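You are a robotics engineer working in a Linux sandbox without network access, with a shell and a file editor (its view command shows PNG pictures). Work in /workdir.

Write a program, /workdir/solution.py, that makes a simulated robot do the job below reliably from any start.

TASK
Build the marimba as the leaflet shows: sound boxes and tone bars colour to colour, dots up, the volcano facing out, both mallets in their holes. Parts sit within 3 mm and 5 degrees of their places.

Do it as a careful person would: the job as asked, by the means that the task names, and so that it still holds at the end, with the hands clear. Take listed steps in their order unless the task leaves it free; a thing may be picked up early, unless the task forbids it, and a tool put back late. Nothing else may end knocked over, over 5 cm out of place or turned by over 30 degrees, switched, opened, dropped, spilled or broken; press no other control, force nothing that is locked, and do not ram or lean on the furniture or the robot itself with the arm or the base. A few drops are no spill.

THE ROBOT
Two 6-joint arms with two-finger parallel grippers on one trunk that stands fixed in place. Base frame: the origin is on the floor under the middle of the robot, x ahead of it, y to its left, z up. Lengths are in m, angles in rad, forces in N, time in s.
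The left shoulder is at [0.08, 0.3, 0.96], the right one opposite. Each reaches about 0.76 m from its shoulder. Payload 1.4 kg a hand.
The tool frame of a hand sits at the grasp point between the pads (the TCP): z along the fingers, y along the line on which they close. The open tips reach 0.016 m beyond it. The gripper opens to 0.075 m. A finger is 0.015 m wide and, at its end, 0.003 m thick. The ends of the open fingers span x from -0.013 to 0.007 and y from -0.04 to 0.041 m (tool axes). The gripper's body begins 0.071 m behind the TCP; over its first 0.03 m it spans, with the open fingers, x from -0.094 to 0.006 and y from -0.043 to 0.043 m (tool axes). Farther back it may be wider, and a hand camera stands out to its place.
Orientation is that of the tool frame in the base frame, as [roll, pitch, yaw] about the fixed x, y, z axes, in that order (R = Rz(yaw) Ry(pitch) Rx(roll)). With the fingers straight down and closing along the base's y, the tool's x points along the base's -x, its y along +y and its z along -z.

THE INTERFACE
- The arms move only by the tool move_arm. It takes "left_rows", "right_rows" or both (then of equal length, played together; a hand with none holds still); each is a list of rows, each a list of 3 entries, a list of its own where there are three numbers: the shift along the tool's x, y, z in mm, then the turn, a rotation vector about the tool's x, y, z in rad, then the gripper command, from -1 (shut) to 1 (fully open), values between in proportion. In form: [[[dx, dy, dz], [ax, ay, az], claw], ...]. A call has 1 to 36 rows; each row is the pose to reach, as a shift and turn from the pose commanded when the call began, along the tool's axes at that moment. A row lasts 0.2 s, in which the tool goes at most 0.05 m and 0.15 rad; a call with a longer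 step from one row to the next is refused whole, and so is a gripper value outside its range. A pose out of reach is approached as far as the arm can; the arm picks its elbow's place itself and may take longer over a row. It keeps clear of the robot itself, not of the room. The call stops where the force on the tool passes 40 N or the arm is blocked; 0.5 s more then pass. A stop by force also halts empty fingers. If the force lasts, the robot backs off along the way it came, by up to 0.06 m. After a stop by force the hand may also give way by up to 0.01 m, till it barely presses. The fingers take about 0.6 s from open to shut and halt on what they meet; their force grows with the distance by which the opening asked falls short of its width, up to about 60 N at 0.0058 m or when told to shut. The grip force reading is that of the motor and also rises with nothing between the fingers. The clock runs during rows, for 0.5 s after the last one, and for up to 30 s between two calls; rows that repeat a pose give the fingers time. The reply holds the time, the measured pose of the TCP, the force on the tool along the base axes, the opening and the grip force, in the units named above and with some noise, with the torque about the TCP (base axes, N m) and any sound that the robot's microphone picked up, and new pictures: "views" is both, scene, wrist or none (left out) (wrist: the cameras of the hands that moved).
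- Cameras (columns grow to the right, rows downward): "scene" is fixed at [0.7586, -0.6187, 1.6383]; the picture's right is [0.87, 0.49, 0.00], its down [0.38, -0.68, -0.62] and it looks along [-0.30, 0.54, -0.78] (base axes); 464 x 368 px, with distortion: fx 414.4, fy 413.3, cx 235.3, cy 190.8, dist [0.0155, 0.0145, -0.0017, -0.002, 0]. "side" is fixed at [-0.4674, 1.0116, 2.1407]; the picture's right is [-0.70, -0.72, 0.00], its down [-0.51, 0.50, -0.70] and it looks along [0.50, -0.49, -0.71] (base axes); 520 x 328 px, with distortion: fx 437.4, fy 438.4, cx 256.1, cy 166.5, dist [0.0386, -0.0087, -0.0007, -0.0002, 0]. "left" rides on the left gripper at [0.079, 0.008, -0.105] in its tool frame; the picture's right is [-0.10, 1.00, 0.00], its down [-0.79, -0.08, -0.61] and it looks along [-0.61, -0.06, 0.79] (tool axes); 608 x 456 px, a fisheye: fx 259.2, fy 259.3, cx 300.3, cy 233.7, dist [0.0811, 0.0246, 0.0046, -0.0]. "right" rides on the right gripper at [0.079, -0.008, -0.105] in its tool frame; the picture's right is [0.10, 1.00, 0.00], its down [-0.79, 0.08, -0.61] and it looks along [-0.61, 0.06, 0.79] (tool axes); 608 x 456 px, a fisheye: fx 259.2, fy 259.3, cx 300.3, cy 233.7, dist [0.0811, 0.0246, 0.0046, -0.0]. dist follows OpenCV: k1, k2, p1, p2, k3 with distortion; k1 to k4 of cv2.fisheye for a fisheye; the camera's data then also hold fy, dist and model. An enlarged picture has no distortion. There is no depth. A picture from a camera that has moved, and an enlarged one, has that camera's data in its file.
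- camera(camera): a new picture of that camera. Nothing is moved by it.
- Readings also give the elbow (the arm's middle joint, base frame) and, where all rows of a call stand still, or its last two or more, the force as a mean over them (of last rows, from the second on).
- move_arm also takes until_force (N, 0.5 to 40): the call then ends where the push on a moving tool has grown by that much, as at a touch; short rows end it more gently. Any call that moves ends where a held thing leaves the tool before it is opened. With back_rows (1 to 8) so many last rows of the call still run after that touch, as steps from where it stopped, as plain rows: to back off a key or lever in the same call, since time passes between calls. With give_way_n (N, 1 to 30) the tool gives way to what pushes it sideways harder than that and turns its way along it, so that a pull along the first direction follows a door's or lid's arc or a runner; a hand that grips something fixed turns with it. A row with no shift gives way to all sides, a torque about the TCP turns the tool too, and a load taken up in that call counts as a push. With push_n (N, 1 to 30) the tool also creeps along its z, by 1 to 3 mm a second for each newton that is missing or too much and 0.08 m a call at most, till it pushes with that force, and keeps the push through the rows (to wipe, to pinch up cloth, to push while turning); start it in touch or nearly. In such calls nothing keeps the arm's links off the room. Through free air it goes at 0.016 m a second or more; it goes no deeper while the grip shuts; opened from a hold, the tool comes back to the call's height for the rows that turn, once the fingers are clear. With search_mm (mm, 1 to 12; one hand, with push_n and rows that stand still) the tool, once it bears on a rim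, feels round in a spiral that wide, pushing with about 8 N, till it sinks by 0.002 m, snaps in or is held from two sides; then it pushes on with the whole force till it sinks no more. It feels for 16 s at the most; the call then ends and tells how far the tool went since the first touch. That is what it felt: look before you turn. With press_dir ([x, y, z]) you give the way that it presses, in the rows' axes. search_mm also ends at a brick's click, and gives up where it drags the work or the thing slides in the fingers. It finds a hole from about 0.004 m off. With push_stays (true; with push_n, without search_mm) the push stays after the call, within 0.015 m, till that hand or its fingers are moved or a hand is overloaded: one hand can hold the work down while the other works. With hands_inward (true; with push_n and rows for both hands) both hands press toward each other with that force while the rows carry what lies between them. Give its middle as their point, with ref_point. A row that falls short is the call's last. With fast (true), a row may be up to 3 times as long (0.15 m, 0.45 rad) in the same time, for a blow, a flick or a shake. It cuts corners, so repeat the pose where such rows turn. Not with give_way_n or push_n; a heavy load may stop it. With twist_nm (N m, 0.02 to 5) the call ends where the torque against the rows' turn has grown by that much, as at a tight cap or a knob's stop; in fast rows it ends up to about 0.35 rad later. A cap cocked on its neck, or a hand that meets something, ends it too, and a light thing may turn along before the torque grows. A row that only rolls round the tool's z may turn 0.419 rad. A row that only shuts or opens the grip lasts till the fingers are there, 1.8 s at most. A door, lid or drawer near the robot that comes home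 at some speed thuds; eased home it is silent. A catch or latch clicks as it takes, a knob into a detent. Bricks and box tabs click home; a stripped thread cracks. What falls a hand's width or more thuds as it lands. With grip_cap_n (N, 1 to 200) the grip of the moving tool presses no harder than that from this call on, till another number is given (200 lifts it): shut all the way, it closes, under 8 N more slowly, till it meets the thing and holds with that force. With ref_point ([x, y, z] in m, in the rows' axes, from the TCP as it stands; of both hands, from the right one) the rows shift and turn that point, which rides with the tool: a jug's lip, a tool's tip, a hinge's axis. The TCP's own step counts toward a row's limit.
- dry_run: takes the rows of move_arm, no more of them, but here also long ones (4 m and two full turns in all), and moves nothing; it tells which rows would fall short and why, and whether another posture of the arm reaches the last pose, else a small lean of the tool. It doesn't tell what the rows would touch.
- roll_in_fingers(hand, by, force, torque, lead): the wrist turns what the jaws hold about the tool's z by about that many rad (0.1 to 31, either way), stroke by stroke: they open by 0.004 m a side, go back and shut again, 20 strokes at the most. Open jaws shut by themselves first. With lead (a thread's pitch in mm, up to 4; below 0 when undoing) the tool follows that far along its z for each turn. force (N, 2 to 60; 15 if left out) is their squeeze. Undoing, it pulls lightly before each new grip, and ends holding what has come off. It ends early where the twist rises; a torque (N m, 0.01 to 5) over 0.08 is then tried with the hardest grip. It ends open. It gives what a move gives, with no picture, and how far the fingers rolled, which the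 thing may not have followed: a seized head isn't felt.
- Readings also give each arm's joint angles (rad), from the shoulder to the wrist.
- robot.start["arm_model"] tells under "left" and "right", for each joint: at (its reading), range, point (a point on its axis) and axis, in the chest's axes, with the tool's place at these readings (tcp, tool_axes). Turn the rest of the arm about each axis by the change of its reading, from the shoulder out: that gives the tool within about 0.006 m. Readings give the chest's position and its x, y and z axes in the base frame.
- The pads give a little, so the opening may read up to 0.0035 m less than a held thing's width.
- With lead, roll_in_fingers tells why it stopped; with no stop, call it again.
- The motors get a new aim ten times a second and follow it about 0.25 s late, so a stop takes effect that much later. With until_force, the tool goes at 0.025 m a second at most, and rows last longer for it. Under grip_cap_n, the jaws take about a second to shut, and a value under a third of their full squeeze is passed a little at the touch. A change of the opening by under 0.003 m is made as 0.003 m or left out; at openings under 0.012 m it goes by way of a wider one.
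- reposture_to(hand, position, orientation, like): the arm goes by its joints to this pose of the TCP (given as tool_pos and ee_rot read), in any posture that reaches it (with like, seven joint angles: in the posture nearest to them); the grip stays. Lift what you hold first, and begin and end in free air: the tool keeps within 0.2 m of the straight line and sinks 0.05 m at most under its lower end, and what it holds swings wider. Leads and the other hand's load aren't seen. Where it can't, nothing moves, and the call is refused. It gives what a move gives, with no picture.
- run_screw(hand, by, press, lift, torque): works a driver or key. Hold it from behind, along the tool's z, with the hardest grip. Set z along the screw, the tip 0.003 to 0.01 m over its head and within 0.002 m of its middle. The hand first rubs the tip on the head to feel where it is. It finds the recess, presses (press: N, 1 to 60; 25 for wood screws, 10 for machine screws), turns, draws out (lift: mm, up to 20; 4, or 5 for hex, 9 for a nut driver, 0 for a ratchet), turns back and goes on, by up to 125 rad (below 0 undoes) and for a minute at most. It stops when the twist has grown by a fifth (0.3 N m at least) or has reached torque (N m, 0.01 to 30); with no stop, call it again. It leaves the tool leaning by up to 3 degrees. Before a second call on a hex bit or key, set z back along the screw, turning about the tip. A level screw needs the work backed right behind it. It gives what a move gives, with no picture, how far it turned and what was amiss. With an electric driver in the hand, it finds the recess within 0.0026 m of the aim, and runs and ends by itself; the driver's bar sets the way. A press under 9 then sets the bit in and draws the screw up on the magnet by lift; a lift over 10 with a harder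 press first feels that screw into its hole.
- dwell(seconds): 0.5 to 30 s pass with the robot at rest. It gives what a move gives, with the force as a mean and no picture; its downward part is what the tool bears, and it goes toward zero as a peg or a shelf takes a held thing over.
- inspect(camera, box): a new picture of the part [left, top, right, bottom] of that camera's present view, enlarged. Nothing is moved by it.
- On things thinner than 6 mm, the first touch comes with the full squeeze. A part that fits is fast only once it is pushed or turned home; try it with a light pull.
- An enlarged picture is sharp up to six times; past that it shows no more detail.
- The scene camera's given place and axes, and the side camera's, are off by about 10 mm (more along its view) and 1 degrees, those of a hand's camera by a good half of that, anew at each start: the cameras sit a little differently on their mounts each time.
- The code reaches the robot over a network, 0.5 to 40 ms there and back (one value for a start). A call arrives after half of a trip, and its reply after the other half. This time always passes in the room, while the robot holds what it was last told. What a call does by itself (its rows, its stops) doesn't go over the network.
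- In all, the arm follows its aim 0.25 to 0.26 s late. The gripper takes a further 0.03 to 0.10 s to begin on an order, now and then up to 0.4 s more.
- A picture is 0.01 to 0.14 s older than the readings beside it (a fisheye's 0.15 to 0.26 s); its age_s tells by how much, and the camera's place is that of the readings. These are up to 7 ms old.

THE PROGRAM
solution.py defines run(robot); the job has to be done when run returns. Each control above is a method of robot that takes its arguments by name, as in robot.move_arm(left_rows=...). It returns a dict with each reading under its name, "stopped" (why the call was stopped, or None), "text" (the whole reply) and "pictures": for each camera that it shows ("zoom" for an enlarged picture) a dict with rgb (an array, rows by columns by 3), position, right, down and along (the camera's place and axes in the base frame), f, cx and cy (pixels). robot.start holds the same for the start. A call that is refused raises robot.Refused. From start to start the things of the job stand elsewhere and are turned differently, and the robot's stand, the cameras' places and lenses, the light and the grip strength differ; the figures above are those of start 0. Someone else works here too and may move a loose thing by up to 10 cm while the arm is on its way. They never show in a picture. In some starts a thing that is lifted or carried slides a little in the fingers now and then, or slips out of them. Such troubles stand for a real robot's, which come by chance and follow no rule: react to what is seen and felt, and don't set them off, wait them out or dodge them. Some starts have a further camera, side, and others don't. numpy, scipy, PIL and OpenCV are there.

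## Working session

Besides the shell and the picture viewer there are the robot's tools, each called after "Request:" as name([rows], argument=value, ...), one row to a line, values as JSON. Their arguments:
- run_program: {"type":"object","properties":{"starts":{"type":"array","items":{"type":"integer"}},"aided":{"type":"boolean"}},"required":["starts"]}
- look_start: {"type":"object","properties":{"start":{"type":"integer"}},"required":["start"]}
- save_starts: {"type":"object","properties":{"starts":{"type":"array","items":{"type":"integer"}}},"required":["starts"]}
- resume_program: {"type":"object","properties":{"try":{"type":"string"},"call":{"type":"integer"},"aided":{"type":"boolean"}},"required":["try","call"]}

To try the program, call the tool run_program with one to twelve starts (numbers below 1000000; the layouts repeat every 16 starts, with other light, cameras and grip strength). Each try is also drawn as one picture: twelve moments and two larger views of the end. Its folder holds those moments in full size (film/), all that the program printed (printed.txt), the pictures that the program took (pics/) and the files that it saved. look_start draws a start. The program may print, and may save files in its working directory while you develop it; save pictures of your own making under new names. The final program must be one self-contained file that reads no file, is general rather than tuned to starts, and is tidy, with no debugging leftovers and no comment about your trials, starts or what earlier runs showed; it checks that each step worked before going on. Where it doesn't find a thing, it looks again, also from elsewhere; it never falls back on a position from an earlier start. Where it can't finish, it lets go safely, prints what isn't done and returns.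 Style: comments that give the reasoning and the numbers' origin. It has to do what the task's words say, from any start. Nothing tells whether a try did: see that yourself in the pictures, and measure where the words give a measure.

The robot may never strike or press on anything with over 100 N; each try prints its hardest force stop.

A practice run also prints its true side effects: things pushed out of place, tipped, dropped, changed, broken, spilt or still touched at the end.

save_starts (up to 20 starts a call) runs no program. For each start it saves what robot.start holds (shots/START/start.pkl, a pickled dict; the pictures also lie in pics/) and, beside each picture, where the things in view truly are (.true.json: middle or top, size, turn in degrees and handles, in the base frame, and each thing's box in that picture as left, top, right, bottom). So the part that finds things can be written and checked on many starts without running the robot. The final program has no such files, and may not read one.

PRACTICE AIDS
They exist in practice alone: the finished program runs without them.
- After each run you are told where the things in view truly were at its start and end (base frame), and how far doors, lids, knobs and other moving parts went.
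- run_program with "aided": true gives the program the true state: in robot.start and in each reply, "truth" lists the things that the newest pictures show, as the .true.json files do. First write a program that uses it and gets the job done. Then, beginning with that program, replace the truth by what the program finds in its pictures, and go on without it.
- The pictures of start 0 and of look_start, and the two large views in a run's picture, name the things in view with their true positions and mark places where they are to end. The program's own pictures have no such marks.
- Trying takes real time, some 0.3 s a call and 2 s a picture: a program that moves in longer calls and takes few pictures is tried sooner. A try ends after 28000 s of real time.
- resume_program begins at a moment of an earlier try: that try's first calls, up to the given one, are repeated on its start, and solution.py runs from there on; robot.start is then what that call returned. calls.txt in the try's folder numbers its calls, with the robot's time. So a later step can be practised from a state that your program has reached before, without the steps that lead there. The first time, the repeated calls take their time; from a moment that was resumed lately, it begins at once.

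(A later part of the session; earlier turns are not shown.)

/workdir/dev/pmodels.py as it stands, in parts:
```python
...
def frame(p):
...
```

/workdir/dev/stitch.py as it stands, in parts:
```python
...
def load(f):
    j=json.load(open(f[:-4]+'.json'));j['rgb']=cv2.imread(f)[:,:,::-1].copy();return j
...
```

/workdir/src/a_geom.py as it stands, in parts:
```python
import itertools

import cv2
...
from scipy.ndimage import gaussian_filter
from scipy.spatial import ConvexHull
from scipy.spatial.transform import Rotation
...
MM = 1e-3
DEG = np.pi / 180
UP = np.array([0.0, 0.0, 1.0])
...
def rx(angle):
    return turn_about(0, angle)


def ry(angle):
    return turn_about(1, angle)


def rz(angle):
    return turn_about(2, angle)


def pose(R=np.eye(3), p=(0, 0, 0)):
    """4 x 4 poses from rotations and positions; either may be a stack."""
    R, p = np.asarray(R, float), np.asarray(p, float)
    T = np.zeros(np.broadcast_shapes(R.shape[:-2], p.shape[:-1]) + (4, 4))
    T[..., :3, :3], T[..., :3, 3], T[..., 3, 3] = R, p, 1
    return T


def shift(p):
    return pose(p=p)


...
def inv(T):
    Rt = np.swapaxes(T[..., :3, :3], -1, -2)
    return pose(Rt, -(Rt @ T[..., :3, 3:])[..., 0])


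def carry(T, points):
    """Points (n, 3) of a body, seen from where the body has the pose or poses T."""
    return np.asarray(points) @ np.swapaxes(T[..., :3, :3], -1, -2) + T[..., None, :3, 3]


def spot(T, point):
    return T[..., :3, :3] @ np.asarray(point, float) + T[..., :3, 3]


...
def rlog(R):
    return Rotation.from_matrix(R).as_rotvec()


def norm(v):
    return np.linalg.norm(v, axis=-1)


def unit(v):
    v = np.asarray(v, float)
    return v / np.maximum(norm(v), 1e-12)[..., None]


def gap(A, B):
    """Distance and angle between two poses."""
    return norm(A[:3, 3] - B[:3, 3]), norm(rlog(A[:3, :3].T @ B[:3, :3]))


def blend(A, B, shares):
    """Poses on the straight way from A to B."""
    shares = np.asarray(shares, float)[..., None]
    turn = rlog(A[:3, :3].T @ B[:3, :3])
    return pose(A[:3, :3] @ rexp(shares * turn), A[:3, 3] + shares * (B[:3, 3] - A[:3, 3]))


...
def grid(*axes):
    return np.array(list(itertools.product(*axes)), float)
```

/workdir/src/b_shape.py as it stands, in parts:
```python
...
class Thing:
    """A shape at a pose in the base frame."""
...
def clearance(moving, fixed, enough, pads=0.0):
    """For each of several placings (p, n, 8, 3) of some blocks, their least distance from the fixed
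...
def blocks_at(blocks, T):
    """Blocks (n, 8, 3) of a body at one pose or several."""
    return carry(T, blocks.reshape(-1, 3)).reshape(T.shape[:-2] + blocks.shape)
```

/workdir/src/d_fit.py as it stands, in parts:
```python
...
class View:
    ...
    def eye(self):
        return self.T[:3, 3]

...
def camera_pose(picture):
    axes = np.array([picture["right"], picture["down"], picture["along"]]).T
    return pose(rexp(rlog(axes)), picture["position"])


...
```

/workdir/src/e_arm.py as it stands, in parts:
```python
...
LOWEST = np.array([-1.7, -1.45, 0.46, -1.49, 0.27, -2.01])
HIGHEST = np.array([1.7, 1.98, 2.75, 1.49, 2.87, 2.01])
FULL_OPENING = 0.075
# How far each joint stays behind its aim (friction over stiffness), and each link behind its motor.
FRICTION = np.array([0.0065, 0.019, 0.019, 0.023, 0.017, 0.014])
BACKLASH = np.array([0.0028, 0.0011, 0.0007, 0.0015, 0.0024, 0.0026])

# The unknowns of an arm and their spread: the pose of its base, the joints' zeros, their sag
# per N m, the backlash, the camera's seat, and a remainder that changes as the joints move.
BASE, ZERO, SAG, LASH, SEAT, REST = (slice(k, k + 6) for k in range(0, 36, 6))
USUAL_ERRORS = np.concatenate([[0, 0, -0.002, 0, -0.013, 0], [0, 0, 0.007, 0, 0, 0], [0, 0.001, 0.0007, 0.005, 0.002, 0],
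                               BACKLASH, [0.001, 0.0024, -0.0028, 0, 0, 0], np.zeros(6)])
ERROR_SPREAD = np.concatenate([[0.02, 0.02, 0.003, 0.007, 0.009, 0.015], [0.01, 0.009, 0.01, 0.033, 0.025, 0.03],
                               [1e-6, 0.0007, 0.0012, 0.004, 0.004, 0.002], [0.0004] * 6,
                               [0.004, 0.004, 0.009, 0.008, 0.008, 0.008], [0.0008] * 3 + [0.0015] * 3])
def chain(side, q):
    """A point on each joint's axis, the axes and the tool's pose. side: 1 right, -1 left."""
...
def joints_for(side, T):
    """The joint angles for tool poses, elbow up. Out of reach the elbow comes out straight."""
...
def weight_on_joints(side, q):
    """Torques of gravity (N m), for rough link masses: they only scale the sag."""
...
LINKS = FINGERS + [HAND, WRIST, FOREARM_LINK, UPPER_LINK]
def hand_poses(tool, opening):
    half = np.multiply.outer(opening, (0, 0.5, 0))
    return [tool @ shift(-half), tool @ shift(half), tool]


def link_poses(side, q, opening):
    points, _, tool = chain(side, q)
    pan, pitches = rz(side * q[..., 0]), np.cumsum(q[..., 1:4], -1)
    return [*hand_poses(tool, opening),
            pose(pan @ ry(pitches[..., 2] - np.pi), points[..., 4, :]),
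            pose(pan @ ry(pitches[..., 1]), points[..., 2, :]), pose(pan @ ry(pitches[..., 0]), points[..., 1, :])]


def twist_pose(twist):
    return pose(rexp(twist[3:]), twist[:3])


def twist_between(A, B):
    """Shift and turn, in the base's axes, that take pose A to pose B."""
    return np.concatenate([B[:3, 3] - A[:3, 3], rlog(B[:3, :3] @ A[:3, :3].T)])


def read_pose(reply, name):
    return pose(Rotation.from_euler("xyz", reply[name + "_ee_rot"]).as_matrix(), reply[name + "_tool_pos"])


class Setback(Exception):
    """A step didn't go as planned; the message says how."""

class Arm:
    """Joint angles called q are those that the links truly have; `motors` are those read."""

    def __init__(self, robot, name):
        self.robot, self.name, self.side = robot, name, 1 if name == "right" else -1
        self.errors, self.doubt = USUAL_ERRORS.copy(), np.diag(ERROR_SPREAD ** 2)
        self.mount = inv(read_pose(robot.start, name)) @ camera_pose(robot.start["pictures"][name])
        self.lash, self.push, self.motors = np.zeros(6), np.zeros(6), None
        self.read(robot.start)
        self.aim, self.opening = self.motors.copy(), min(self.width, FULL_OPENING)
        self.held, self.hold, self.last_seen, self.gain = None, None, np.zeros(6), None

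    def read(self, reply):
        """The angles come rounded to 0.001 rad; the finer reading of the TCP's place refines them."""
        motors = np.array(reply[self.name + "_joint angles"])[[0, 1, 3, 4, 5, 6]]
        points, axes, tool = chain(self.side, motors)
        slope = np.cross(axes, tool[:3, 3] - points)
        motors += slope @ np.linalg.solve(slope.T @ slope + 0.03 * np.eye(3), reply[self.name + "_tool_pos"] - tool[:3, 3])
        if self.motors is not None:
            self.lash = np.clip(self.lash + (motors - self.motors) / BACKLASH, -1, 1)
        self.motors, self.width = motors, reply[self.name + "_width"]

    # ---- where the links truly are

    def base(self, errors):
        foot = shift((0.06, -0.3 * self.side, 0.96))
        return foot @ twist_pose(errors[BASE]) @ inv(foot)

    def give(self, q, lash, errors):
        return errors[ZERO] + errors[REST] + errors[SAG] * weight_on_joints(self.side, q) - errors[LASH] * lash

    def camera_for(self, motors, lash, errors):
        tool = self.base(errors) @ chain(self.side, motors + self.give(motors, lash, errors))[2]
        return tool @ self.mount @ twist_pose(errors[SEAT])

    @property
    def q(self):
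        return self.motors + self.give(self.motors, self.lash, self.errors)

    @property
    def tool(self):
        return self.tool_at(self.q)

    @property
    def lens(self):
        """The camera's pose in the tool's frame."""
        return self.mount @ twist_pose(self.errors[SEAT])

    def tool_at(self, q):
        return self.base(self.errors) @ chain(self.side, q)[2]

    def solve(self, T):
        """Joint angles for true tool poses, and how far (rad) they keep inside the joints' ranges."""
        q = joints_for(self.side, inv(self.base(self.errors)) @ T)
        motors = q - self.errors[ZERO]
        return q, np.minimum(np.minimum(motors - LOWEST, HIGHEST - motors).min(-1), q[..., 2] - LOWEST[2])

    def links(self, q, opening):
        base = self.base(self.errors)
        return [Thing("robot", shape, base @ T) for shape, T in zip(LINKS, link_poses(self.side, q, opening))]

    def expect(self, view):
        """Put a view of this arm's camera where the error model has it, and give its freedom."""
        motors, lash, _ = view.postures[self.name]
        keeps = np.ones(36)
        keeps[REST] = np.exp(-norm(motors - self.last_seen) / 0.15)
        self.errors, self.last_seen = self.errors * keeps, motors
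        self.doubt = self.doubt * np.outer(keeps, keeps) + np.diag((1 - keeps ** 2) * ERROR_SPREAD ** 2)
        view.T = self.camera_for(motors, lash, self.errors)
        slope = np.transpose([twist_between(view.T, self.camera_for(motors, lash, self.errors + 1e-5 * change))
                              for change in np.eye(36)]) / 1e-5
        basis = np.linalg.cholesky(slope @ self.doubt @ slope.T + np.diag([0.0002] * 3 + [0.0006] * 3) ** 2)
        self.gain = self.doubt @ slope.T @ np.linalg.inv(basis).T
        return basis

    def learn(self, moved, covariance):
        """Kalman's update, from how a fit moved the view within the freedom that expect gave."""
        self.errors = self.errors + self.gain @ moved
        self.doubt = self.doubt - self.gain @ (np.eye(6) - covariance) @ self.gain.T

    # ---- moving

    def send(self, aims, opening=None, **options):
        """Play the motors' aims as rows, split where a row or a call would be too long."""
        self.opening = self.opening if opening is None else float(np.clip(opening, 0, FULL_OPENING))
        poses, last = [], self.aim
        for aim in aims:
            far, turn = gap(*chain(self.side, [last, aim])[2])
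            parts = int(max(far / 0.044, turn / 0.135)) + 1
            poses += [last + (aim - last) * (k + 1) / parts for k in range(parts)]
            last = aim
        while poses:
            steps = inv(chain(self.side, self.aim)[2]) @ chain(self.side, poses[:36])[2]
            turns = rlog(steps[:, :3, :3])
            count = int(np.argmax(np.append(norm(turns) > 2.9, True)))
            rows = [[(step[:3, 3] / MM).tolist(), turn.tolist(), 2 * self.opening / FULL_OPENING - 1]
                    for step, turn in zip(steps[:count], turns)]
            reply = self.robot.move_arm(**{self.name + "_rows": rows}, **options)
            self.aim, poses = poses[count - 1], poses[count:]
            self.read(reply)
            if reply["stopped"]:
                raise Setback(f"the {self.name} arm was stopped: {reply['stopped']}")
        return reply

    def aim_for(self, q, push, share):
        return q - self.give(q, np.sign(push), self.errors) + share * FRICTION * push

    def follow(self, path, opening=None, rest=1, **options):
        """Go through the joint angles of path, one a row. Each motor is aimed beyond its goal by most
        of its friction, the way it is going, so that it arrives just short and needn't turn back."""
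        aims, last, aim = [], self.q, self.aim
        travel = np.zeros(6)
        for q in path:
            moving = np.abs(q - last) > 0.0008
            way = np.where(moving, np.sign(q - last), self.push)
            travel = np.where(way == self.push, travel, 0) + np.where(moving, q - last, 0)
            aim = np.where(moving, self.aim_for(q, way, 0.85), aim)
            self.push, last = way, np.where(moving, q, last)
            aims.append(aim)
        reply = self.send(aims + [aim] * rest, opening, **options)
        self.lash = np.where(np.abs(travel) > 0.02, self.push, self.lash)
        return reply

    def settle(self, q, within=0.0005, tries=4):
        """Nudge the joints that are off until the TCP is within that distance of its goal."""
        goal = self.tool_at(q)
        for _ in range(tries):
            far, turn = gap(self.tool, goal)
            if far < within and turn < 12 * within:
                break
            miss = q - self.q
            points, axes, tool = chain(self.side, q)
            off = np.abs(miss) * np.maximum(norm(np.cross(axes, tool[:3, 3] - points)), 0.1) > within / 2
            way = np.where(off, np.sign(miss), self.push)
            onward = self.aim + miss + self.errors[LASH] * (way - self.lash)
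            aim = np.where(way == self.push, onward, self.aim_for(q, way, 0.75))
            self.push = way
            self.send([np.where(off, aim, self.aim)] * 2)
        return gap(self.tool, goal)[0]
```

View /workdir/v/a.png

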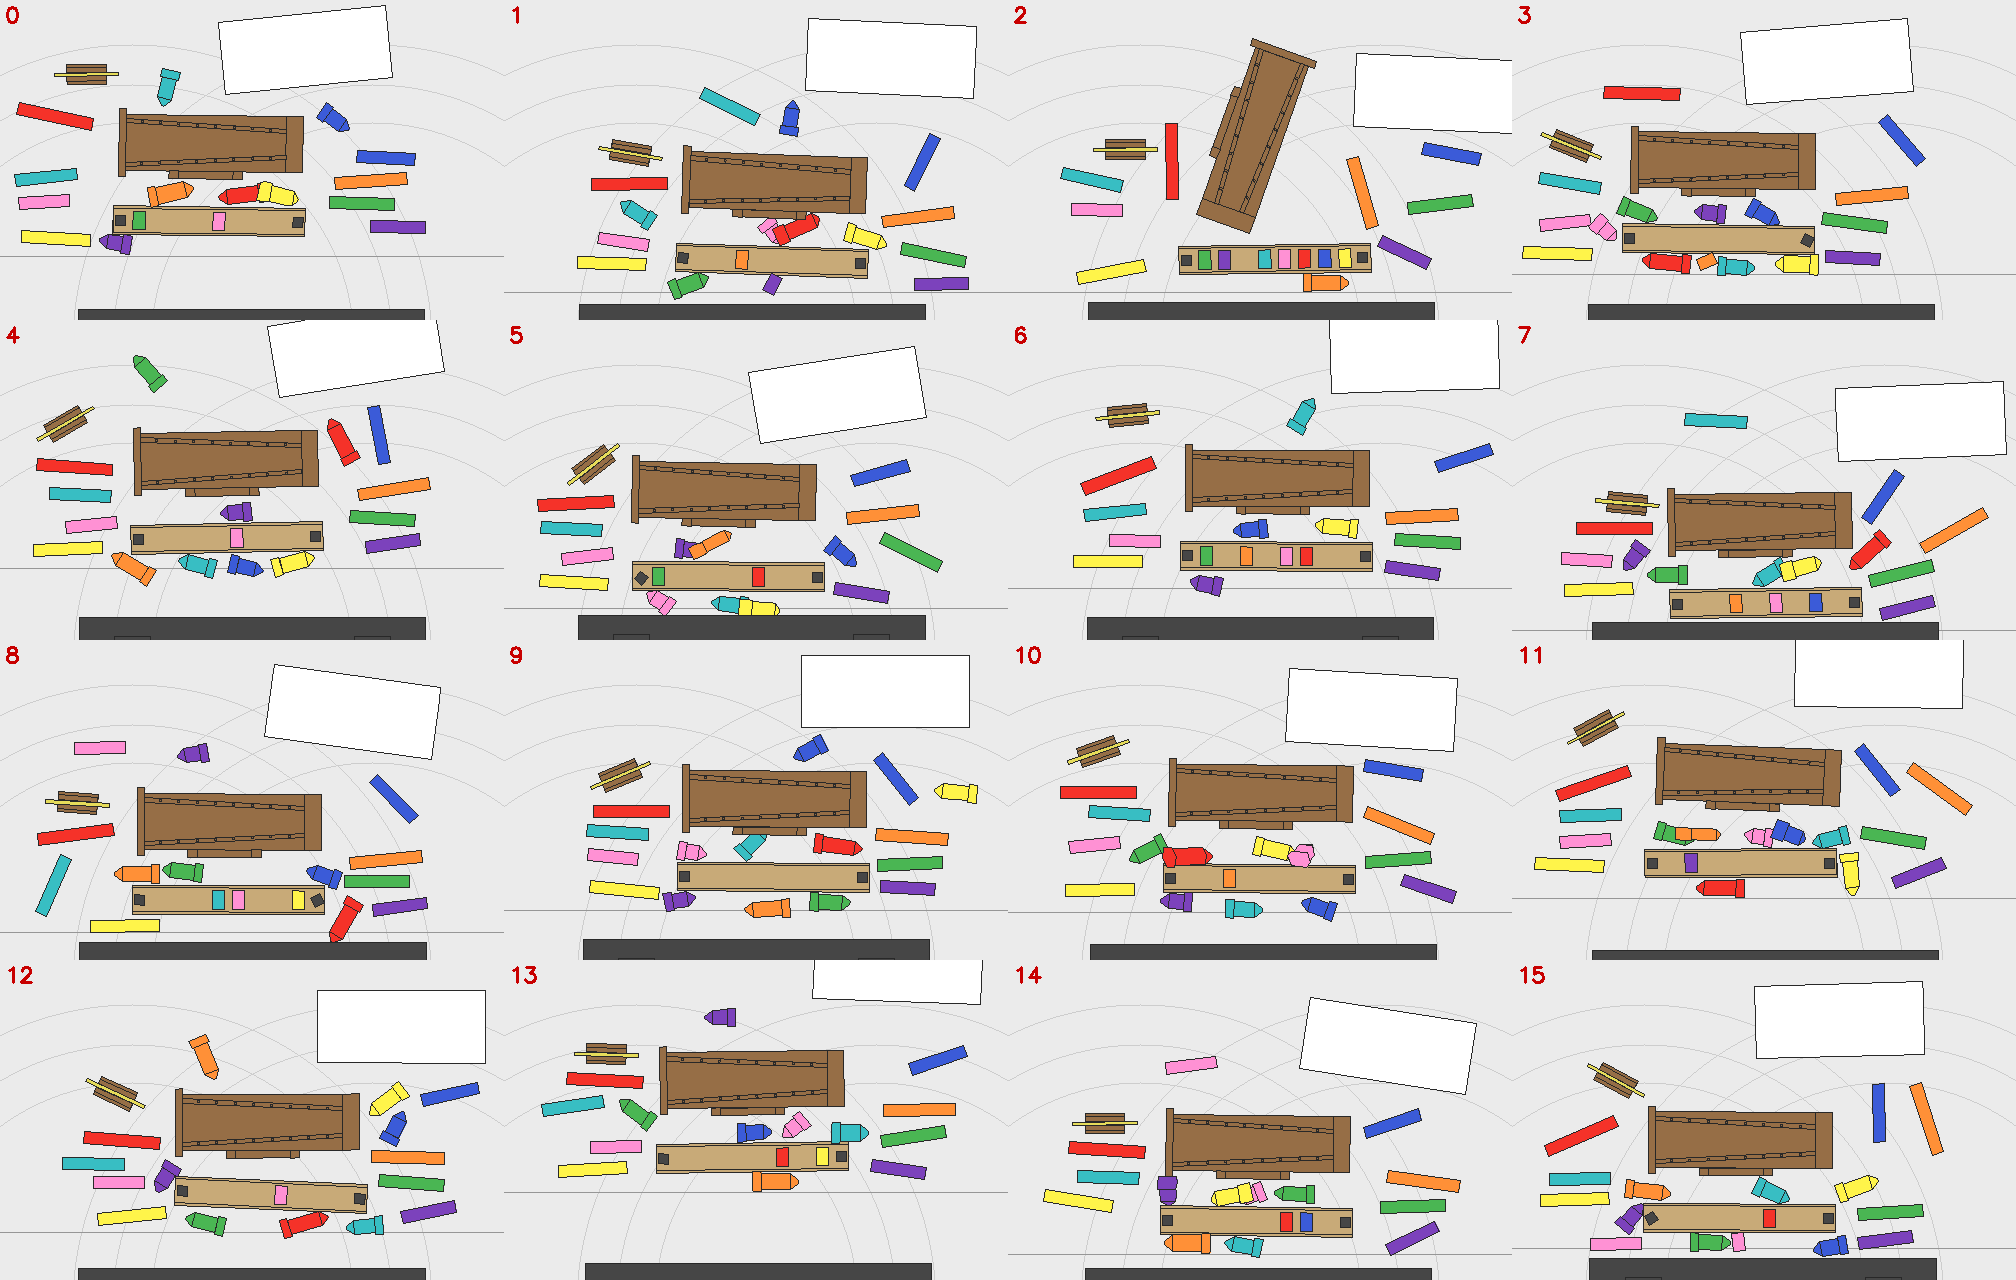

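```bash
cd /workdir; cat > src/h_plan.py <<'EOF'
# ======================================================================================
# Planning: how to hold a part, how to get in and out with it, and how to get from here to there
# ======================================================================================

# The room that each block of a link is given even in the tightest place (fingers from tip to root,
# hand, wrist, forearm, upper arm), and what is asked for on top of that on the way between places.
PADS = MM * np.array([1, 0.5, 0.5, 2] * 2 + [5, 7, 7, 7, 7, 7] + [10] * 3 + [15] * 3)
HAND_BLOCKS = 14
ROOMY, TRANSIT_ROOM = 5 * MM, 16 * MM
# Points of a finger's pad, as x and z of the tool, and the one by which a grasp is aimed.
PAD_POINTS, PINCH = MM * grid((-4, 0, 4), (-5, -1, 3, 7, 10.5)), np.array([0, 0, 6 * MM])
# About how far (m) the hand moves for a radian of each joint.
LEVERS = np.array([0.45, 0.5, 0.4, 0.25, 0.2, 0.12])
WAY_STEPS = np.arange(0, 0.17, 0.005)


def hand_blocks(tool, opening):
    return np.concatenate([blocks_at(link.blocks, T) for link, T in zip(LINKS, hand_poses(tool, opening))], -3)


def arm_blocks(arm, q, opening):
    base = arm.base(arm.errors)
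    return np.concatenate([blocks_at(link.blocks, base @ T)
                           for link, T in zip(LINKS, link_poses(arm.side, q, opening))], -3)


def solid(things):
    """The blocks of some things. The table is left out: heights tell that more cheaply."""
    return np.concatenate([blocks_at(thing.shape.blocks, thing.T) for thing in things if thing.shape is not TABLE])


def strain(q, margin):
    """A price for postures near a joint's end or with the elbow nearly straight, where aims are less exact."""
    return 0.6 * np.clip(1 - margin / 0.15, 0, 1) ** 2 + 0.8 * np.clip(1 - (q[..., 2] - LOWEST[2]) / 0.5, 0, 1) ** 2


def tightness(room):
    return 2 * (1 - np.clip(room / ROOMY, 0, 1)) ** 2


def leading(flags):
    """How many of the flags are true before the first false one."""
    return int(np.argmin(np.append(flags, False)))


class Grasps:
    """Ways to pinch a part: the tool's pose T in the part's axes, the width and a cost. Of each, `lean`
    is how the tool stands off that pose while the jaws close; the part then turns into line."""

    def __init__(self, T, width, cost, number=None, lean=None):
        self.T, self.width, self.cost = np.asarray(T), np.asarray(width), np.asarray(cost)
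        self.number = np.arange(len(T)) if number is None else number
        self.lean = np.broadcast_to(np.eye(4), self.T.shape) if lean is None else lean

    def __len__(self):
        return len(self.T)

    def __getitem__(self, chosen):
        return Grasps(*(column[chosen] for column in (self.T, self.width, self.cost, self.number, self.lean)))

    def leaning(self, angle):
        """The same grasps rolled about one fingertip, so that the other finger goes deeper."""
        tip = np.c_[np.zeros(len(self)), np.sign(angle) * -self.width / 2, np.full(len(self), FINGER_TIP * MM)]
        lean = shift(tip) @ pose(rx(angle)) @ shift(-tip)
        return Grasps(self.T, self.width, self.cost + 0.4 + 4 * abs(angle), self.number, lean)


def pinches_across(block, axis):
    """Tool poses that close along an axis of a block, and the share of the pads that bears in each."""
    low, high, others = block.min(0), block.max(0), [(axis + 1) % 3, (axis + 2) % 3]
    spans = [np.linspace(low[k] + 2 * MM, high[k] - 2 * MM, int(np.clip((high[k] - low[k]) / 0.008, 3, 9)) | 1)
             if k != axis and high[k] - low[k] > 0.009 else [(low[k] + high[k]) / 2] for k in range(3)]
    closing = np.eye(3)[:, [others[1], axis, others[0]]] @ rz(np.array([0, np.pi]))
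    R = (closing[:, None] @ ry(np.arange(0, 360, 10) * DEG)).reshape(-1, 3, 3)
    T = (pose(R, grid(*spans)[:, None]) @ shift(-PINCH)).reshape(-1, 4, 4)
    pad = carry(T, np.insert(PAD_POINTS, 1, 0, 1))[..., others]
    bearing = ((pad > low[others] - 0.01 * MM) & (pad < high[others] + 0.01 * MM)).all(-1).mean(-1)
    return T[bearing > 0.35], np.full((bearing > 0.35).sum(), high[axis] - low[axis]), bearing[bearing > 0.35]


@functools.cache
def grasps_of(shape):
    """The cost grows as less of the pads bears and as the lever to the part's middle grows."""
    found = [pinches_across(block, axis) for block in shape.blocks[:2] for axis in range(3)
             if np.ptp(block[:, axis]) < 0.05 and (axis < 2 or len(shape.blocks) == 1)]
    T, width, bearing = (np.concatenate(column) for column in zip(*found))
    fits = clearance(hand_blocks(T, width + MM), shape.blocks, MM, np.where(PADS > 2 * MM, PADS, 0)[:HAND_BLOCKS]) > 0
    T, width, bearing = T[fits], width[fits], bearing[fits]
    if shape is MALLET:
        T = (pose(rz(np.arange(0, 90, 30) * DEG))[:, None] @ T).reshape(-1, 4, 4)
        width, bearing = np.tile(width, 3), np.tile(bearing, 3)
    return Grasps(T, width, 2 * (1 - bearing) ** 2 + (norm(spot(T, PINCH) - shape.middle) / 0.1) ** 2)


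class Space:
    """What an arm has to keep clear of. A load is a shape and its pose in the tool's frame."""

    def __init__(self, arm, things, edge):
        self.arm, self.fixed, self.edge = arm, solid(things), edge

    def room(self, q, opening, enough=TRANSIT_ROOM, also=None):
        """The room beyond its pads that the arm has in some postures. Fingertips may go right down to the table."""
        blocks = arm_blocks(self.arm, q, opening)
        heights = blocks[..., 2].min(-1) - TABLE_TOP
        room = np.where(PADS < 2 * MM, np.minimum(4 * heights, heights + 4 * MM), heights - PADS).min(-1)
        fixed = self.fixed if also is None else np.concatenate([self.fixed, also])
        room[room > 0] = np.minimum(room[room > 0], clearance(blocks[room > 0], fixed, enough, PADS))
        return np.minimum(room, enough)

    def load_room(self, q, load, chosen=slice(None)):
        blocks = blocks_at(load[0].blocks, self.arm.tool_at(q) @ load[1])
        return np.minimum(clearance(blocks, self.fixed[chosen], TRANSIT_ROOM), blocks[..., 2].min((1, 2)) - TABLE_TOP)

    def way_out(self, tool, opening, load=None, also=None):
        """The best straight way from a tight place into the open, as a direction, a length and a cost.
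        Blocks that the load sits deep in are a socket, and out of a socket the only way is up."""
        back, inward = -tool[:3, 2], unit((0.06 - tool[0, 3], -0.3 * self.arm.side - tool[1, 3], 0))
        directions, socket = [back, unit(back + UP), UP, unit(back + inward / 2)], np.zeros(len(self.fixed), bool)
        if load:
            own = blocks_at(load[0].blocks, tool @ load[1])
            socket = clearance(self.fixed[:, None], own, MM) < -4 * MM
            slants = [unit(UP + rz(turn) @ inward * 0.7) for turn in np.array([0, 1, -1, 2]) * np.pi / 2]
            directions = [UP] if socket.any() else [UP, unit(back + UP), back, *slants]
        best = None
        for rank, direction in enumerate(directions):
            q, margin = self.arm.solve(shift(np.outer(WAY_STEPS, direction)) @ tool)
            q = q[:leading(margin > 0)]
            if len(q) < 3:
                continue
            room = self.room(q, opening, also=also)
            passable, squeeze = room > min(room[0], ROOMY) * 0.7 - 0.3 * MM, 0
            if load:
                beside = self.load_room(q, load, ~socket)
                passable &= beside > min(beside[0], 0) - 1.5 * MM
                squeeze, room = max(-beside[2:].min(), 0), np.minimum(room, self.load_room(q, load))
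            worth = (room - 0.04 * WAY_STEPS[:len(q)])[:max(leading(passable), 1)]
            end = int(worth.argmax())
            cost = 0.1 * rank + (1 - room[end] / TRANSIT_ROOM) ** 2 + squeeze / (2 * MM)
            if end > 1 and room[end] > 3 * MM and (best is None or cost < best[2]):
                best = direction, WAY_STEPS[end], cost
            if best and best[2] < 0.1 * rank + 0.15:
                break
        return best

    def route(self, start, goal, opening, load=None):
        """Postures, one a row, along the shortest way through a cloud of trial postures. A link of the
        cloud is only tested once it is on the shortest way. The room asked for grows from what the ends
        have, and a load stays over the table and low, in case it slips."""
        ends = np.array([start, goal])

        def room(q):
            return np.minimum(self.room(q, opening), self.load_room(q, load)) if load else self.room(q, opening)

        def passable(q):
            away = norm((q[:, None] - ends) * LEVERS)
            good = room(q) >= np.minimum((at_ends + 0.2 * away).min(1), 0.9 * TRANSIT_ROOM)
            if load:
                x, y, _ = spot(self.arm.tool_at(np.vstack([ends, q])) @ load[1], load[0].middle).T
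                good &= ((x > min(*x[:2] - 0.01, self.edge + 0.04)) & (np.abs(y) < max(*np.abs(y[:2]) + 0.03, 0.55)))[2:]
            return good

        def line(a, b):
            return np.linspace(a, b, int(norm((b - a) * LEVERS) / 0.008) + 2)

        at_ends, rng = room(ends) - 0.25 * np.abs(room(ends)) - MM, np.random.default_rng(0)
        for count, scatter in ((0, 0), (60, 0.15), (200, 0.3), (500, 0.5)):
            shares = np.concatenate([np.repeat([0, 0.25, 0.5, 0.75, 1], 4), np.clip(rng.uniform(-0.2, 1.2, count), 0, 1)])
            rises = np.concatenate([np.tile([0.02, 0.05, 0.1, 0.16], 5), rng.uniform(0, 0.2, count)])
            nodes = self.arm.solve(shift(np.outer(rises, UP)) @ self.arm.tool_at(start + np.outer(shares, goal - start)))[0]
            nodes[20:] += rng.normal(0, scatter, (count, 6)) * rng.random((count, 1)) * 0.35 / LEVERS
            nodes = np.clip(nodes, self.arm.lowest + 0.02, self.arm.highest - 0.02)
            nodes = np.vstack([ends, nodes[passable(nodes)]])
            heights = self.arm.tool_at(nodes)[:, 2, 3] - TABLE_TOP
            lengths = (norm((nodes[:, None] - nodes) * LEVERS) + 0.03) * (1 + bool(load) * (heights + heights[:, None]))
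            tested = set()
            for _ in range(40 + count):
                before, path = dijkstra(lengths, indices=0, return_predecessors=True)[1], [1]
                while path[0] > 0:
                    path.insert(0, before[path[0]])
                if path[0] < 0:
                    break
                for link in zip(path, path[1:]):
                    if link not in tested and not passable(line(*nodes[list(link)])).all():
                        lengths[link] = lengths[link[::-1]] = np.inf
                        break
                    tested.add(link)
                else:
                    return [q for link in zip(path, path[1:]) for q in paced(line(*nodes[list(link)]), room)]
        raise Setback(f"the {self.arm.name} arm has no clear way")


def paced(line, room):
    """Rows along a line of postures: shorter where there is little room, and toward the line's end,
    since the arm trails its aim and would cut the corner."""
    along = norm((line - line[0]) * LEVERS)
    longest = min(0.04, 0.12 * along[-1] / max(np.abs(line[-1] - line[0]).max(), 1e-6))
    steps = np.minimum(np.clip(2.5 * room(line), 0.008, max(longest, 0.008)), 0.008 + 0.9 * (along[-1] - along))
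    rows = np.append(0, np.cumsum(np.diff(along) / steps[1:]))
    shares = np.interp(np.linspace(0, rows[-1], int(rows[-1]) + 2)[1:], rows, np.linspace(0, 1, len(line)))
    return line[0] + np.outer(shares, line[-1] - line[0])


class Stops:
    """The ways in which an arm can have its fingers round a part that stands at one of some poses,
    cheapest first: the grasps, the part's poses, the openings to come and go with, and the costs."""

    def __init__(self, space, shape, poses, grasps, slacks, prices=0.0):
        self.space, self.shape, self.checked, arm = space, shape, {}, space.arm
        place, number = (index.ravel() for index in np.meshgrid(np.arange(len(poses)), np.arange(len(grasps))))
        tools = poses[place] @ (grasps.T @ grasps.lean)[number]
        down = np.nonzero(tools[:, 2, 2] < 0.1)[0]
        (q, q_up), margins = arm.solve(np.array([tools[down], shift(0.02 * UP) @ tools[down]]))
        good = margins.min(0) > 0.01
        place, grasps, q = place[down[good]], grasps[number[down[good]]], q[good]
        cost = (grasps.cost + np.broadcast_to(prices, len(poses))[place]
                + strain(q, margins[0, good]) + 0.3 * strain(q_up[good], margins[1, good]))
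        room, opening, widening = np.zeros(len(q)), np.zeros(len(q)), np.arange(len(q))
        for slack in slacks:
            wide = np.minimum(grasps.width[widening] + slack, FULL_OPENING)
            found = np.minimum(space.room(q[widening], wide, ROOMY), (wide - grasps.width[widening]) / 2 - MM)
            better = found > room[widening]
            widening = widening[better]
            room[widening], opening[widening] = found[better], wide[better]
        cost = cost + tightness(room)
        order = np.argsort(np.where(room > 0, cost, np.inf))[:(room > 0).sum()]
        self.grasps, self.poses, self.opening = grasps[order], poses[place[order]], opening[order]
        self.cost, self.room = cost[order], room[order]

    def __len__(self):
        return len(self.cost)

    def __getitem__(self, k):
        """One of them with its ways, or None if the hand can't get in, or not out with the part."""
        if k not in self.checked:
            grasp, opening = self.grasps.T[k] @ self.grasps.lean[k], self.opening[k]
            tool = self.poses[k] @ grasp
            loaded = self.space.way_out(tool, self.grasps.width[k], (self.shape, inv(grasp)))
            empty = loaded and self.space.way_out(tool, opening, also=blocks_at(self.shape.blocks, self.poses[k]))
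            self.checked[k] = empty and Stop(self.space.arm, self.poses[k], self.grasps[[k]], opening, self.room[k],
                                             empty[:2], loaded[:2], self.cost[k] + empty[2] + loaded[2])
        return self.checked[k]

    def best(self, tries=25):
        """The cheapest with its ways. Those tried are spread out, as neighbours tend to fail alike."""
        found = None
        for k in np.unique(np.geomspace(1, max(len(self), 1), 2 * tries).astype(int) - 1)[:len(self)]:
            if found and self.cost[k] > found.cost - 0.3:
                break
            if self[k] and not (found and found.cost <= self[k].cost):
                found = self[k]
        return found


Stop = collections.namedtuple("Stop", "arm pose grasp opening room empty_way loaded_way cost")
EOF
python - <<'EOF'
import re
p='/workdir/src/a_geom.py';s=open(p).read()
s=s.replace("import itertools\n","import collections\nimport functools\nimport itertools\n").replace("from scipy.spatial import ConvexHull","from scipy.sparse.csgraph import dijkstra\nfrom scipy.spatial import ConvexHull")
open(p,'w').write(s)
EOF
cat runs/010*/calls.txt | head -8; ls runs/010*; python - <<'EOF'
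import pickle
st,rec=pickle.load(open('/workdir/data/5.pkl','rb'))
import cv2
for r in rec[::6]: print(r['cam'],cv2.imdecode(r['pic']['rgb'],1).shape,{k:v for k,v in r['pic'].items() if k in('f','cx','cy','age_s')})
print({k:v for k,v in st['pictures']['left'].items() if k!='rgb'})
print({k:v for k,v in st['pictures']['scene'].items() if k!='rgb'})
EOF
```

```text
1 2.8 s move_arm
2 6.7 s move_arm
3 6.7 s inspect
4 6.8 s inspect
5 6.8 s inspect
6 6.8 s inspect
7 6.8 s inspect
8 6.9 s inspect
runs/010_start0:
calls.txt
film
film.png
pics
printed.txt
solution.py
survey.pkl

runs/010_start10:
calls.txt
film
film.png
pics
printed.txt
solution.py
survey.pkl

runs/010_start11:
calls.txt
film
film.png
pics
printed.txt
solution.py
survey.pkl

runs/010_start12:
calls.txt
film
film.png
pics
printed.txt
solution.py
survey.pkl

runs/010_start13:
calls.txt
film
film.png
pics
printed.txt
solution.py
survey.pkl

runs/010_start14:
calls.txt
film
film.png
pics
printed.txt
solution.py
survey.pkl

runs/010_start15:
calls.txt
film
film.png
pics
printed.txt
solution.py
survey.pkl

runs/010_start4:
calls.txt
film
film.png
pics
printed.txt
solution.py
survey.pkl

runs/010_start8:
calls.txt
film
film.png
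pics
printed.txt
solution.py
survey.pkl

runs/010_start9:
calls.txt
film
film.png
pics
printed.txt
solution.py
survey.pkl
scene (374, 464, 3) {'f': 1096.8, 'cx': 515.5, 'cy': 325.2, 'age_s': 0.052}
side (327, 520, 3) {'f': 890.6, 'cx': 371.3, 'cy': 282.9, 'age_s': 0.086}
left (608, 608, 3) {'f': 310.6, 'cx': 304.4, 'cy': 408.3, 'age_s': 0.228}
left (608, 608, 3) {'f': 310.6, 'cx': 304.4, 'cy': 408.3, 'age_s': 0.216}
right (608, 608, 3) {'f': 310.6, 'cx': 304.4, 'cy': 408.3, 'age_s': 0.164}
{'position': array([0.3168, 0.3085, 0.9878]), 'right': array([ 0.1088,  0.9939, -0.015 ]), 'down': array([ 0.7734, -0.0751,  0.6294]), 'along': array([ 0.6244, -0.08  , -0.7769]), 'f': 259.2, 'cx': 300.3, 'cy': 233.7, 'fy': 259.3, 'dist': array([ 0.0811,  0.0246,  0.0046, -0.    ]), 'model': 'fisheye', 'age_s': 0.225}
{'position': array([-0.3571,  0.7305,  1.8383]), 'right': array([-0.7051, -0.7091,  0.    ]), 'down': array([-0.5084,  0.5055, -0.6971]), 'along': array([ 0.4943, -0.4916, -0.7169]), 'f': 504.3, 'cx': 235.3, 'cy': 190.8, 'fy': 502.9, 'dist': array([ 0.0155,  0.0145, -0.0017, -0.002 ,  0.    ]), 'model': 'radial', 'age_s': 0.091}
```

```bash
cd /workdir; python - <<'EOF'
p='/workdir/src/e_arm.py';s=open(p).read()
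i=s.index('class Arm:')
s=s[:i]+'''class Arm:
    """Joint angles called q are those that the links truly have; `motors` are those read."""

    def __init__(self, robot, name):
        self.robot, self.name, self.side = robot, name, 1 if name == "right" else -1
        self.errors, self.doubt = USUAL_ERRORS.copy(), np.diag(ERROR_SPREAD ** 2)
        self.mount = inv(read_pose(robot.start, name)) @ camera_pose(robot.start["pictures"][name])
        self.held, self.hold, self.last_seen, self.gain = None, None, np.zeros(6), None
        self.lash, self.push, self.motors = np.zeros(6), np.zeros(6), None
        self.read(robot.start)
        self.aim, self.opening = self.motors.copy(), min(self.width, FULL_OPENING)

    def read(self, reply):
        """The angles come rounded to 0.001 rad; the finer reading of the TCP's place refines them."""
        motors = np.array(reply[self.name + "_joint angles"])[[0, 1, 3, 4, 5, 6]]
        points, axes, tool = chain(self.side, motors)
        slope = np.cross(axes, tool[:3, 3] - points)
        motors += slope @ np.linalg.solve(slope.T @ slope + 0.03 * np.eye(3), reply[self.name + "_tool_pos"] - tool[:3, 3])
        if self.motors is not None:
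            self.lash = np.clip(self.lash + (motors - self.motors) / BACKLASH, -1, 1)
        self.motors, self.width = motors, reply[self.name + "_width"]
        self.carry_along()

    def carry_along(self):
        if self.held:
            self.held.T = self.tool @ self.hold

    # ---- where the links truly are

    def base(self, errors):
        foot = shift((0.06, -0.3 * self.side, 0.96))
        return foot @ twist_pose(errors[BASE]) @ inv(foot)

    def give(self, q, lash, errors):
        return errors[ZERO] + errors[REST] + errors[SAG] * weight_on_joints(self.side, q) - errors[LASH] * lash

    @property
    def q(self):
        return self.motors + self.give(self.motors, self.lash, self.errors)

    @property
    def tool(self):
        return self.tool_at(self.q)

    @property
    def lens(self):
        """The camera's pose in the tool's frame."""
        return self.mount @ twist_pose(self.errors[SEAT])

    @property
    def lowest(self):
        return np.maximum(LOWEST + self.errors[ZERO], LOWEST - [1, 1, 0, 1, 1, 1])

    @property
    def highest(self):
        return HIGHEST + self.errors[ZERO]

    @property
    def load(self):
        return self.held and (self.held.shape, self.hold)

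    def tool_at(self, q):
        return self.base(self.errors) @ chain(self.side, q)[2]

    def solve(self, T):
        """Joint angles for true tool poses, and how far (rad) they keep inside the joints' ranges."""
        q = joints_for(self.side, inv(self.base(self.errors)) @ T)
        return q, np.minimum(q - self.lowest, self.highest - q).min(-1)

    def links(self, q, opening):
        base = self.base(self.errors)
        return [Thing("robot", shape, base @ T) for shape, T in zip(LINKS, link_poses(self.side, q, opening))]

    def expect(self, view, on_hand=False):
        """The freedom of a view of this arm's camera: against the room, or else against the hand."""
        motors, lash, _ = view.postures[self.name]
        keeps = np.ones(36)
        keeps[REST] = np.exp(-norm(motors - self.last_seen) / 0.15)
        self.errors, self.last_seen = self.errors * keeps, motors
        self.doubt = self.doubt * np.outer(keeps, keeps) + np.diag((1 - keeps ** 2) * ERROR_SPREAD ** 2)

        def camera(errors):
            own = self.errors if on_hand else errors
            tool = self.base(own) @ chain(self.side, motors + self.give(motors, lash, own))[2]
            return tool @ self.mount @ twist_pose(errors[SEAT])

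        now = camera(self.errors)
        slope = np.transpose([twist_between(now, camera(self.errors + 1e-5 * change)) for change in np.eye(36)]) / 1e-5
        basis = np.linalg.cholesky(slope @ self.doubt @ slope.T + np.diag([0.0002] * 3 + [0.0006] * 3) ** 2)
        self.gain = self.doubt @ slope.T @ np.linalg.inv(basis).T
        return basis

    def learn(self, moved, covariance):
        """Kalman's update, from how a fit moved the view within the freedom that expect gave."""
        self.errors = self.errors + self.gain @ moved
        self.doubt = self.doubt - self.gain @ (np.eye(6) - covariance) @ self.gain.T

    # ---- moving

    def send(self, aims, opening=None, **options):
        """Play the motors' aims as rows, split where a row or a call would be too long."""
        self.opening = self.opening if opening is None else float(np.clip(opening, 0, FULL_OPENING))
        poses, last = [], self.aim
        for aim in aims:
            far, turn = gap(*chain(self.side, [last, aim])[2])
            parts = int(max(far / 0.046, turn / 0.14)) + 1
            poses += [last + (aim - last) * (k + 1) / parts for k in range(parts)]
            last = aim
        while poses:
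            steps = inv(chain(self.side, self.aim)[2]) @ chain(self.side, poses[:36])[2]
            turns = rlog(steps[:, :3, :3])
            count = leading(norm(turns) < 2.9)
            rows = [[(step[:3, 3] / MM).tolist(), turn.tolist(), 2 * self.opening / FULL_OPENING - 1]
                    for step, turn in zip(steps[:count], turns)]
            reply = self.robot.move_arm(**{self.name + "_rows": rows}, **options)
            self.aim, poses = poses[count - 1], poses[count:]
            self.read(reply)
            if reply["stopped"]:
                self.start_afresh()
                raise Setback(f"the {self.name} arm was stopped: {reply['stopped']}")
        return reply

    def start_afresh(self):
        """Rows count from the last commanded pose, which a stop leaves unknown; so command the present one."""
        self.aim, self.push, tool = self.motors, np.zeros(6), chain(self.side, self.motors)[2]
        try:
            self.read(self.robot.reposture_to(hand=self.name, position=tool[:3, 3].tolist(), like=np.insert(self.aim, 2, 0).tolist(),
                                              orientation=Rotation.from_matrix(tool[:3, :3]).as_euler("xyz").tolist()))
        except self.robot.Refused:
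            pass

    def grip(self, opening):
        """The motors are let off meanwhile, so that the fingers can centre on what they meet."""
        return self.send([self.motors] * 2, opening)

    def aim_for(self, q, push, share):
        friction = FRICTION + FRICTION_BY_LOAD * np.abs(weight_on_joints(self.side, q))
        return q - self.give(q, np.sign(push), self.errors) + share * friction * push

    def follow(self, path, opening=None, rest=1, **options):
        """Go through the joint angles of path, one a row. Each motor is aimed beyond its goal by most
        of its friction, the way it is going, so that it arrives just short and needn't turn back."""
        aims, last, aim = [], self.q, self.motors
        travel = np.zeros(6)
        for q in path:
            moving = np.abs(q - last) > LEAST_STEP / 2
            way = np.where(moving | (np.sign(q - last) == self.push), np.sign(q - last), 0)
            travel = np.where(way * travel < 0, 0, travel) + np.abs(way) * (q - last)
            aim = np.where(way, self.aim_for(q, way, 0.9), aim)
            self.push, last = np.where(way, way, self.push), np.where(way, q, last)
            aims.append(aim)
        reply = self.send(aims + [aim] * rest, opening, **options)
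        self.lash = np.where(np.abs(travel) > 0.02, np.sign(travel), self.lash)
        self.carry_along()
        return reply

    def glide(self, goal, step=0.008, **options):
        """Go straight to a pose of the tool, as far as the joints' ranges allow."""
        far, turn = gap(self.tool, goal)
        rows = int(max(far, 0.15 * turn) / step) + 1
        q, margin = self.solve(blend(self.tool, goal, np.arange(1, rows + 1) / rows))
        if margin.min() < -0.04:
            raise Setback(f"the {self.name} arm doesn't reach that far")
        return self.follow(q, **options)

    def settle(self, goal, points, within, loose=None, tries=3):
        """Bring some points of the tool's frame to where they are at the pose `goal`. A joint sticks
        until it is asked for a least step, and so only those joints are moved that are worth it;
        the others are left where they are. A miss along `loose` (a direction) matters little."""
        weights = np.eye(3) - (0 if loose is None else 0.8 * np.outer(loose, loose))
        for attempt in range(tries + 1):
            joints, axes, tool = chain(self.side, self.q)
            slope = np.cross(axes, carry(tool, points)[:, None] - joints) @ weights / np.sqrt(len(points))
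            slope = np.vstack([np.hstack(slope).T, 0.03 * axes.T])
            miss = (carry(goal, points) - carry(self.tool, points)) @ weights
            if attempt == tries or norm(miss).max() < within:
                return norm(miss).max()
            miss = np.append(miss / np.sqrt(len(points)), 0.03 * twist_between(self.tool, goal)[3:])
            steps = np.linalg.pinv(slope * JOINT_SETS[:, None]) @ miss
            scatter = np.maximum(0.3 * LEAST_STEP, LEAST_STEP - np.abs(steps)) * JOINT_SETS * norm(slope.T)
            step = steps[(norm(steps @ slope.T - miss) ** 2 + norm(scatter) ** 2).argmin()]
            way = np.sign(step) * (np.abs(step) > 1e-6)
            if not way.any():
                tries = attempt + 1
                continue
            self.push = way
            self.send([np.where(way, self.aim_for(self.q + step, way, 1.0), self.motors)] * 2)
'''
s=s.replace('''FRICTION = np.array([0.0065, 0.019, 0.019, 0.023, 0.017, 0.014])
''','''FRICTION, FRICTION_BY_LOAD = np.array([0.0065, 0.011, 0.019, 0.023, 0.017, 0.014]), np.array([0, 0.002, 0, 0, 0, 0])
''').replace('''
# The unknowns of an arm''','''# Friction at rest is a third higher than in motion, which makes for a least step of each joint.
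LEAST_STEP, JOINT_SETS = np.array([0.003, 0.009, 0.009, 0.006, 0.004, 0.004]), grid(*[(0, 1)] * 6)

# The unknowns of an arm''')
open(p,'w').write(s)
p='/workdir/src/h_plan.py';s=open(p).read()
lead=s[s.index('def leading'):s.index('class Grasps')]
s=s.replace(lead,'');open(p,'w').write(s)
p='/workdir/src/a_geom.py';s=open(p).read().rstrip()+'\n\n\n'+lead.rstrip()+'\n';open(p,'w').write(s)
EOF
```

```text
(no output)
```

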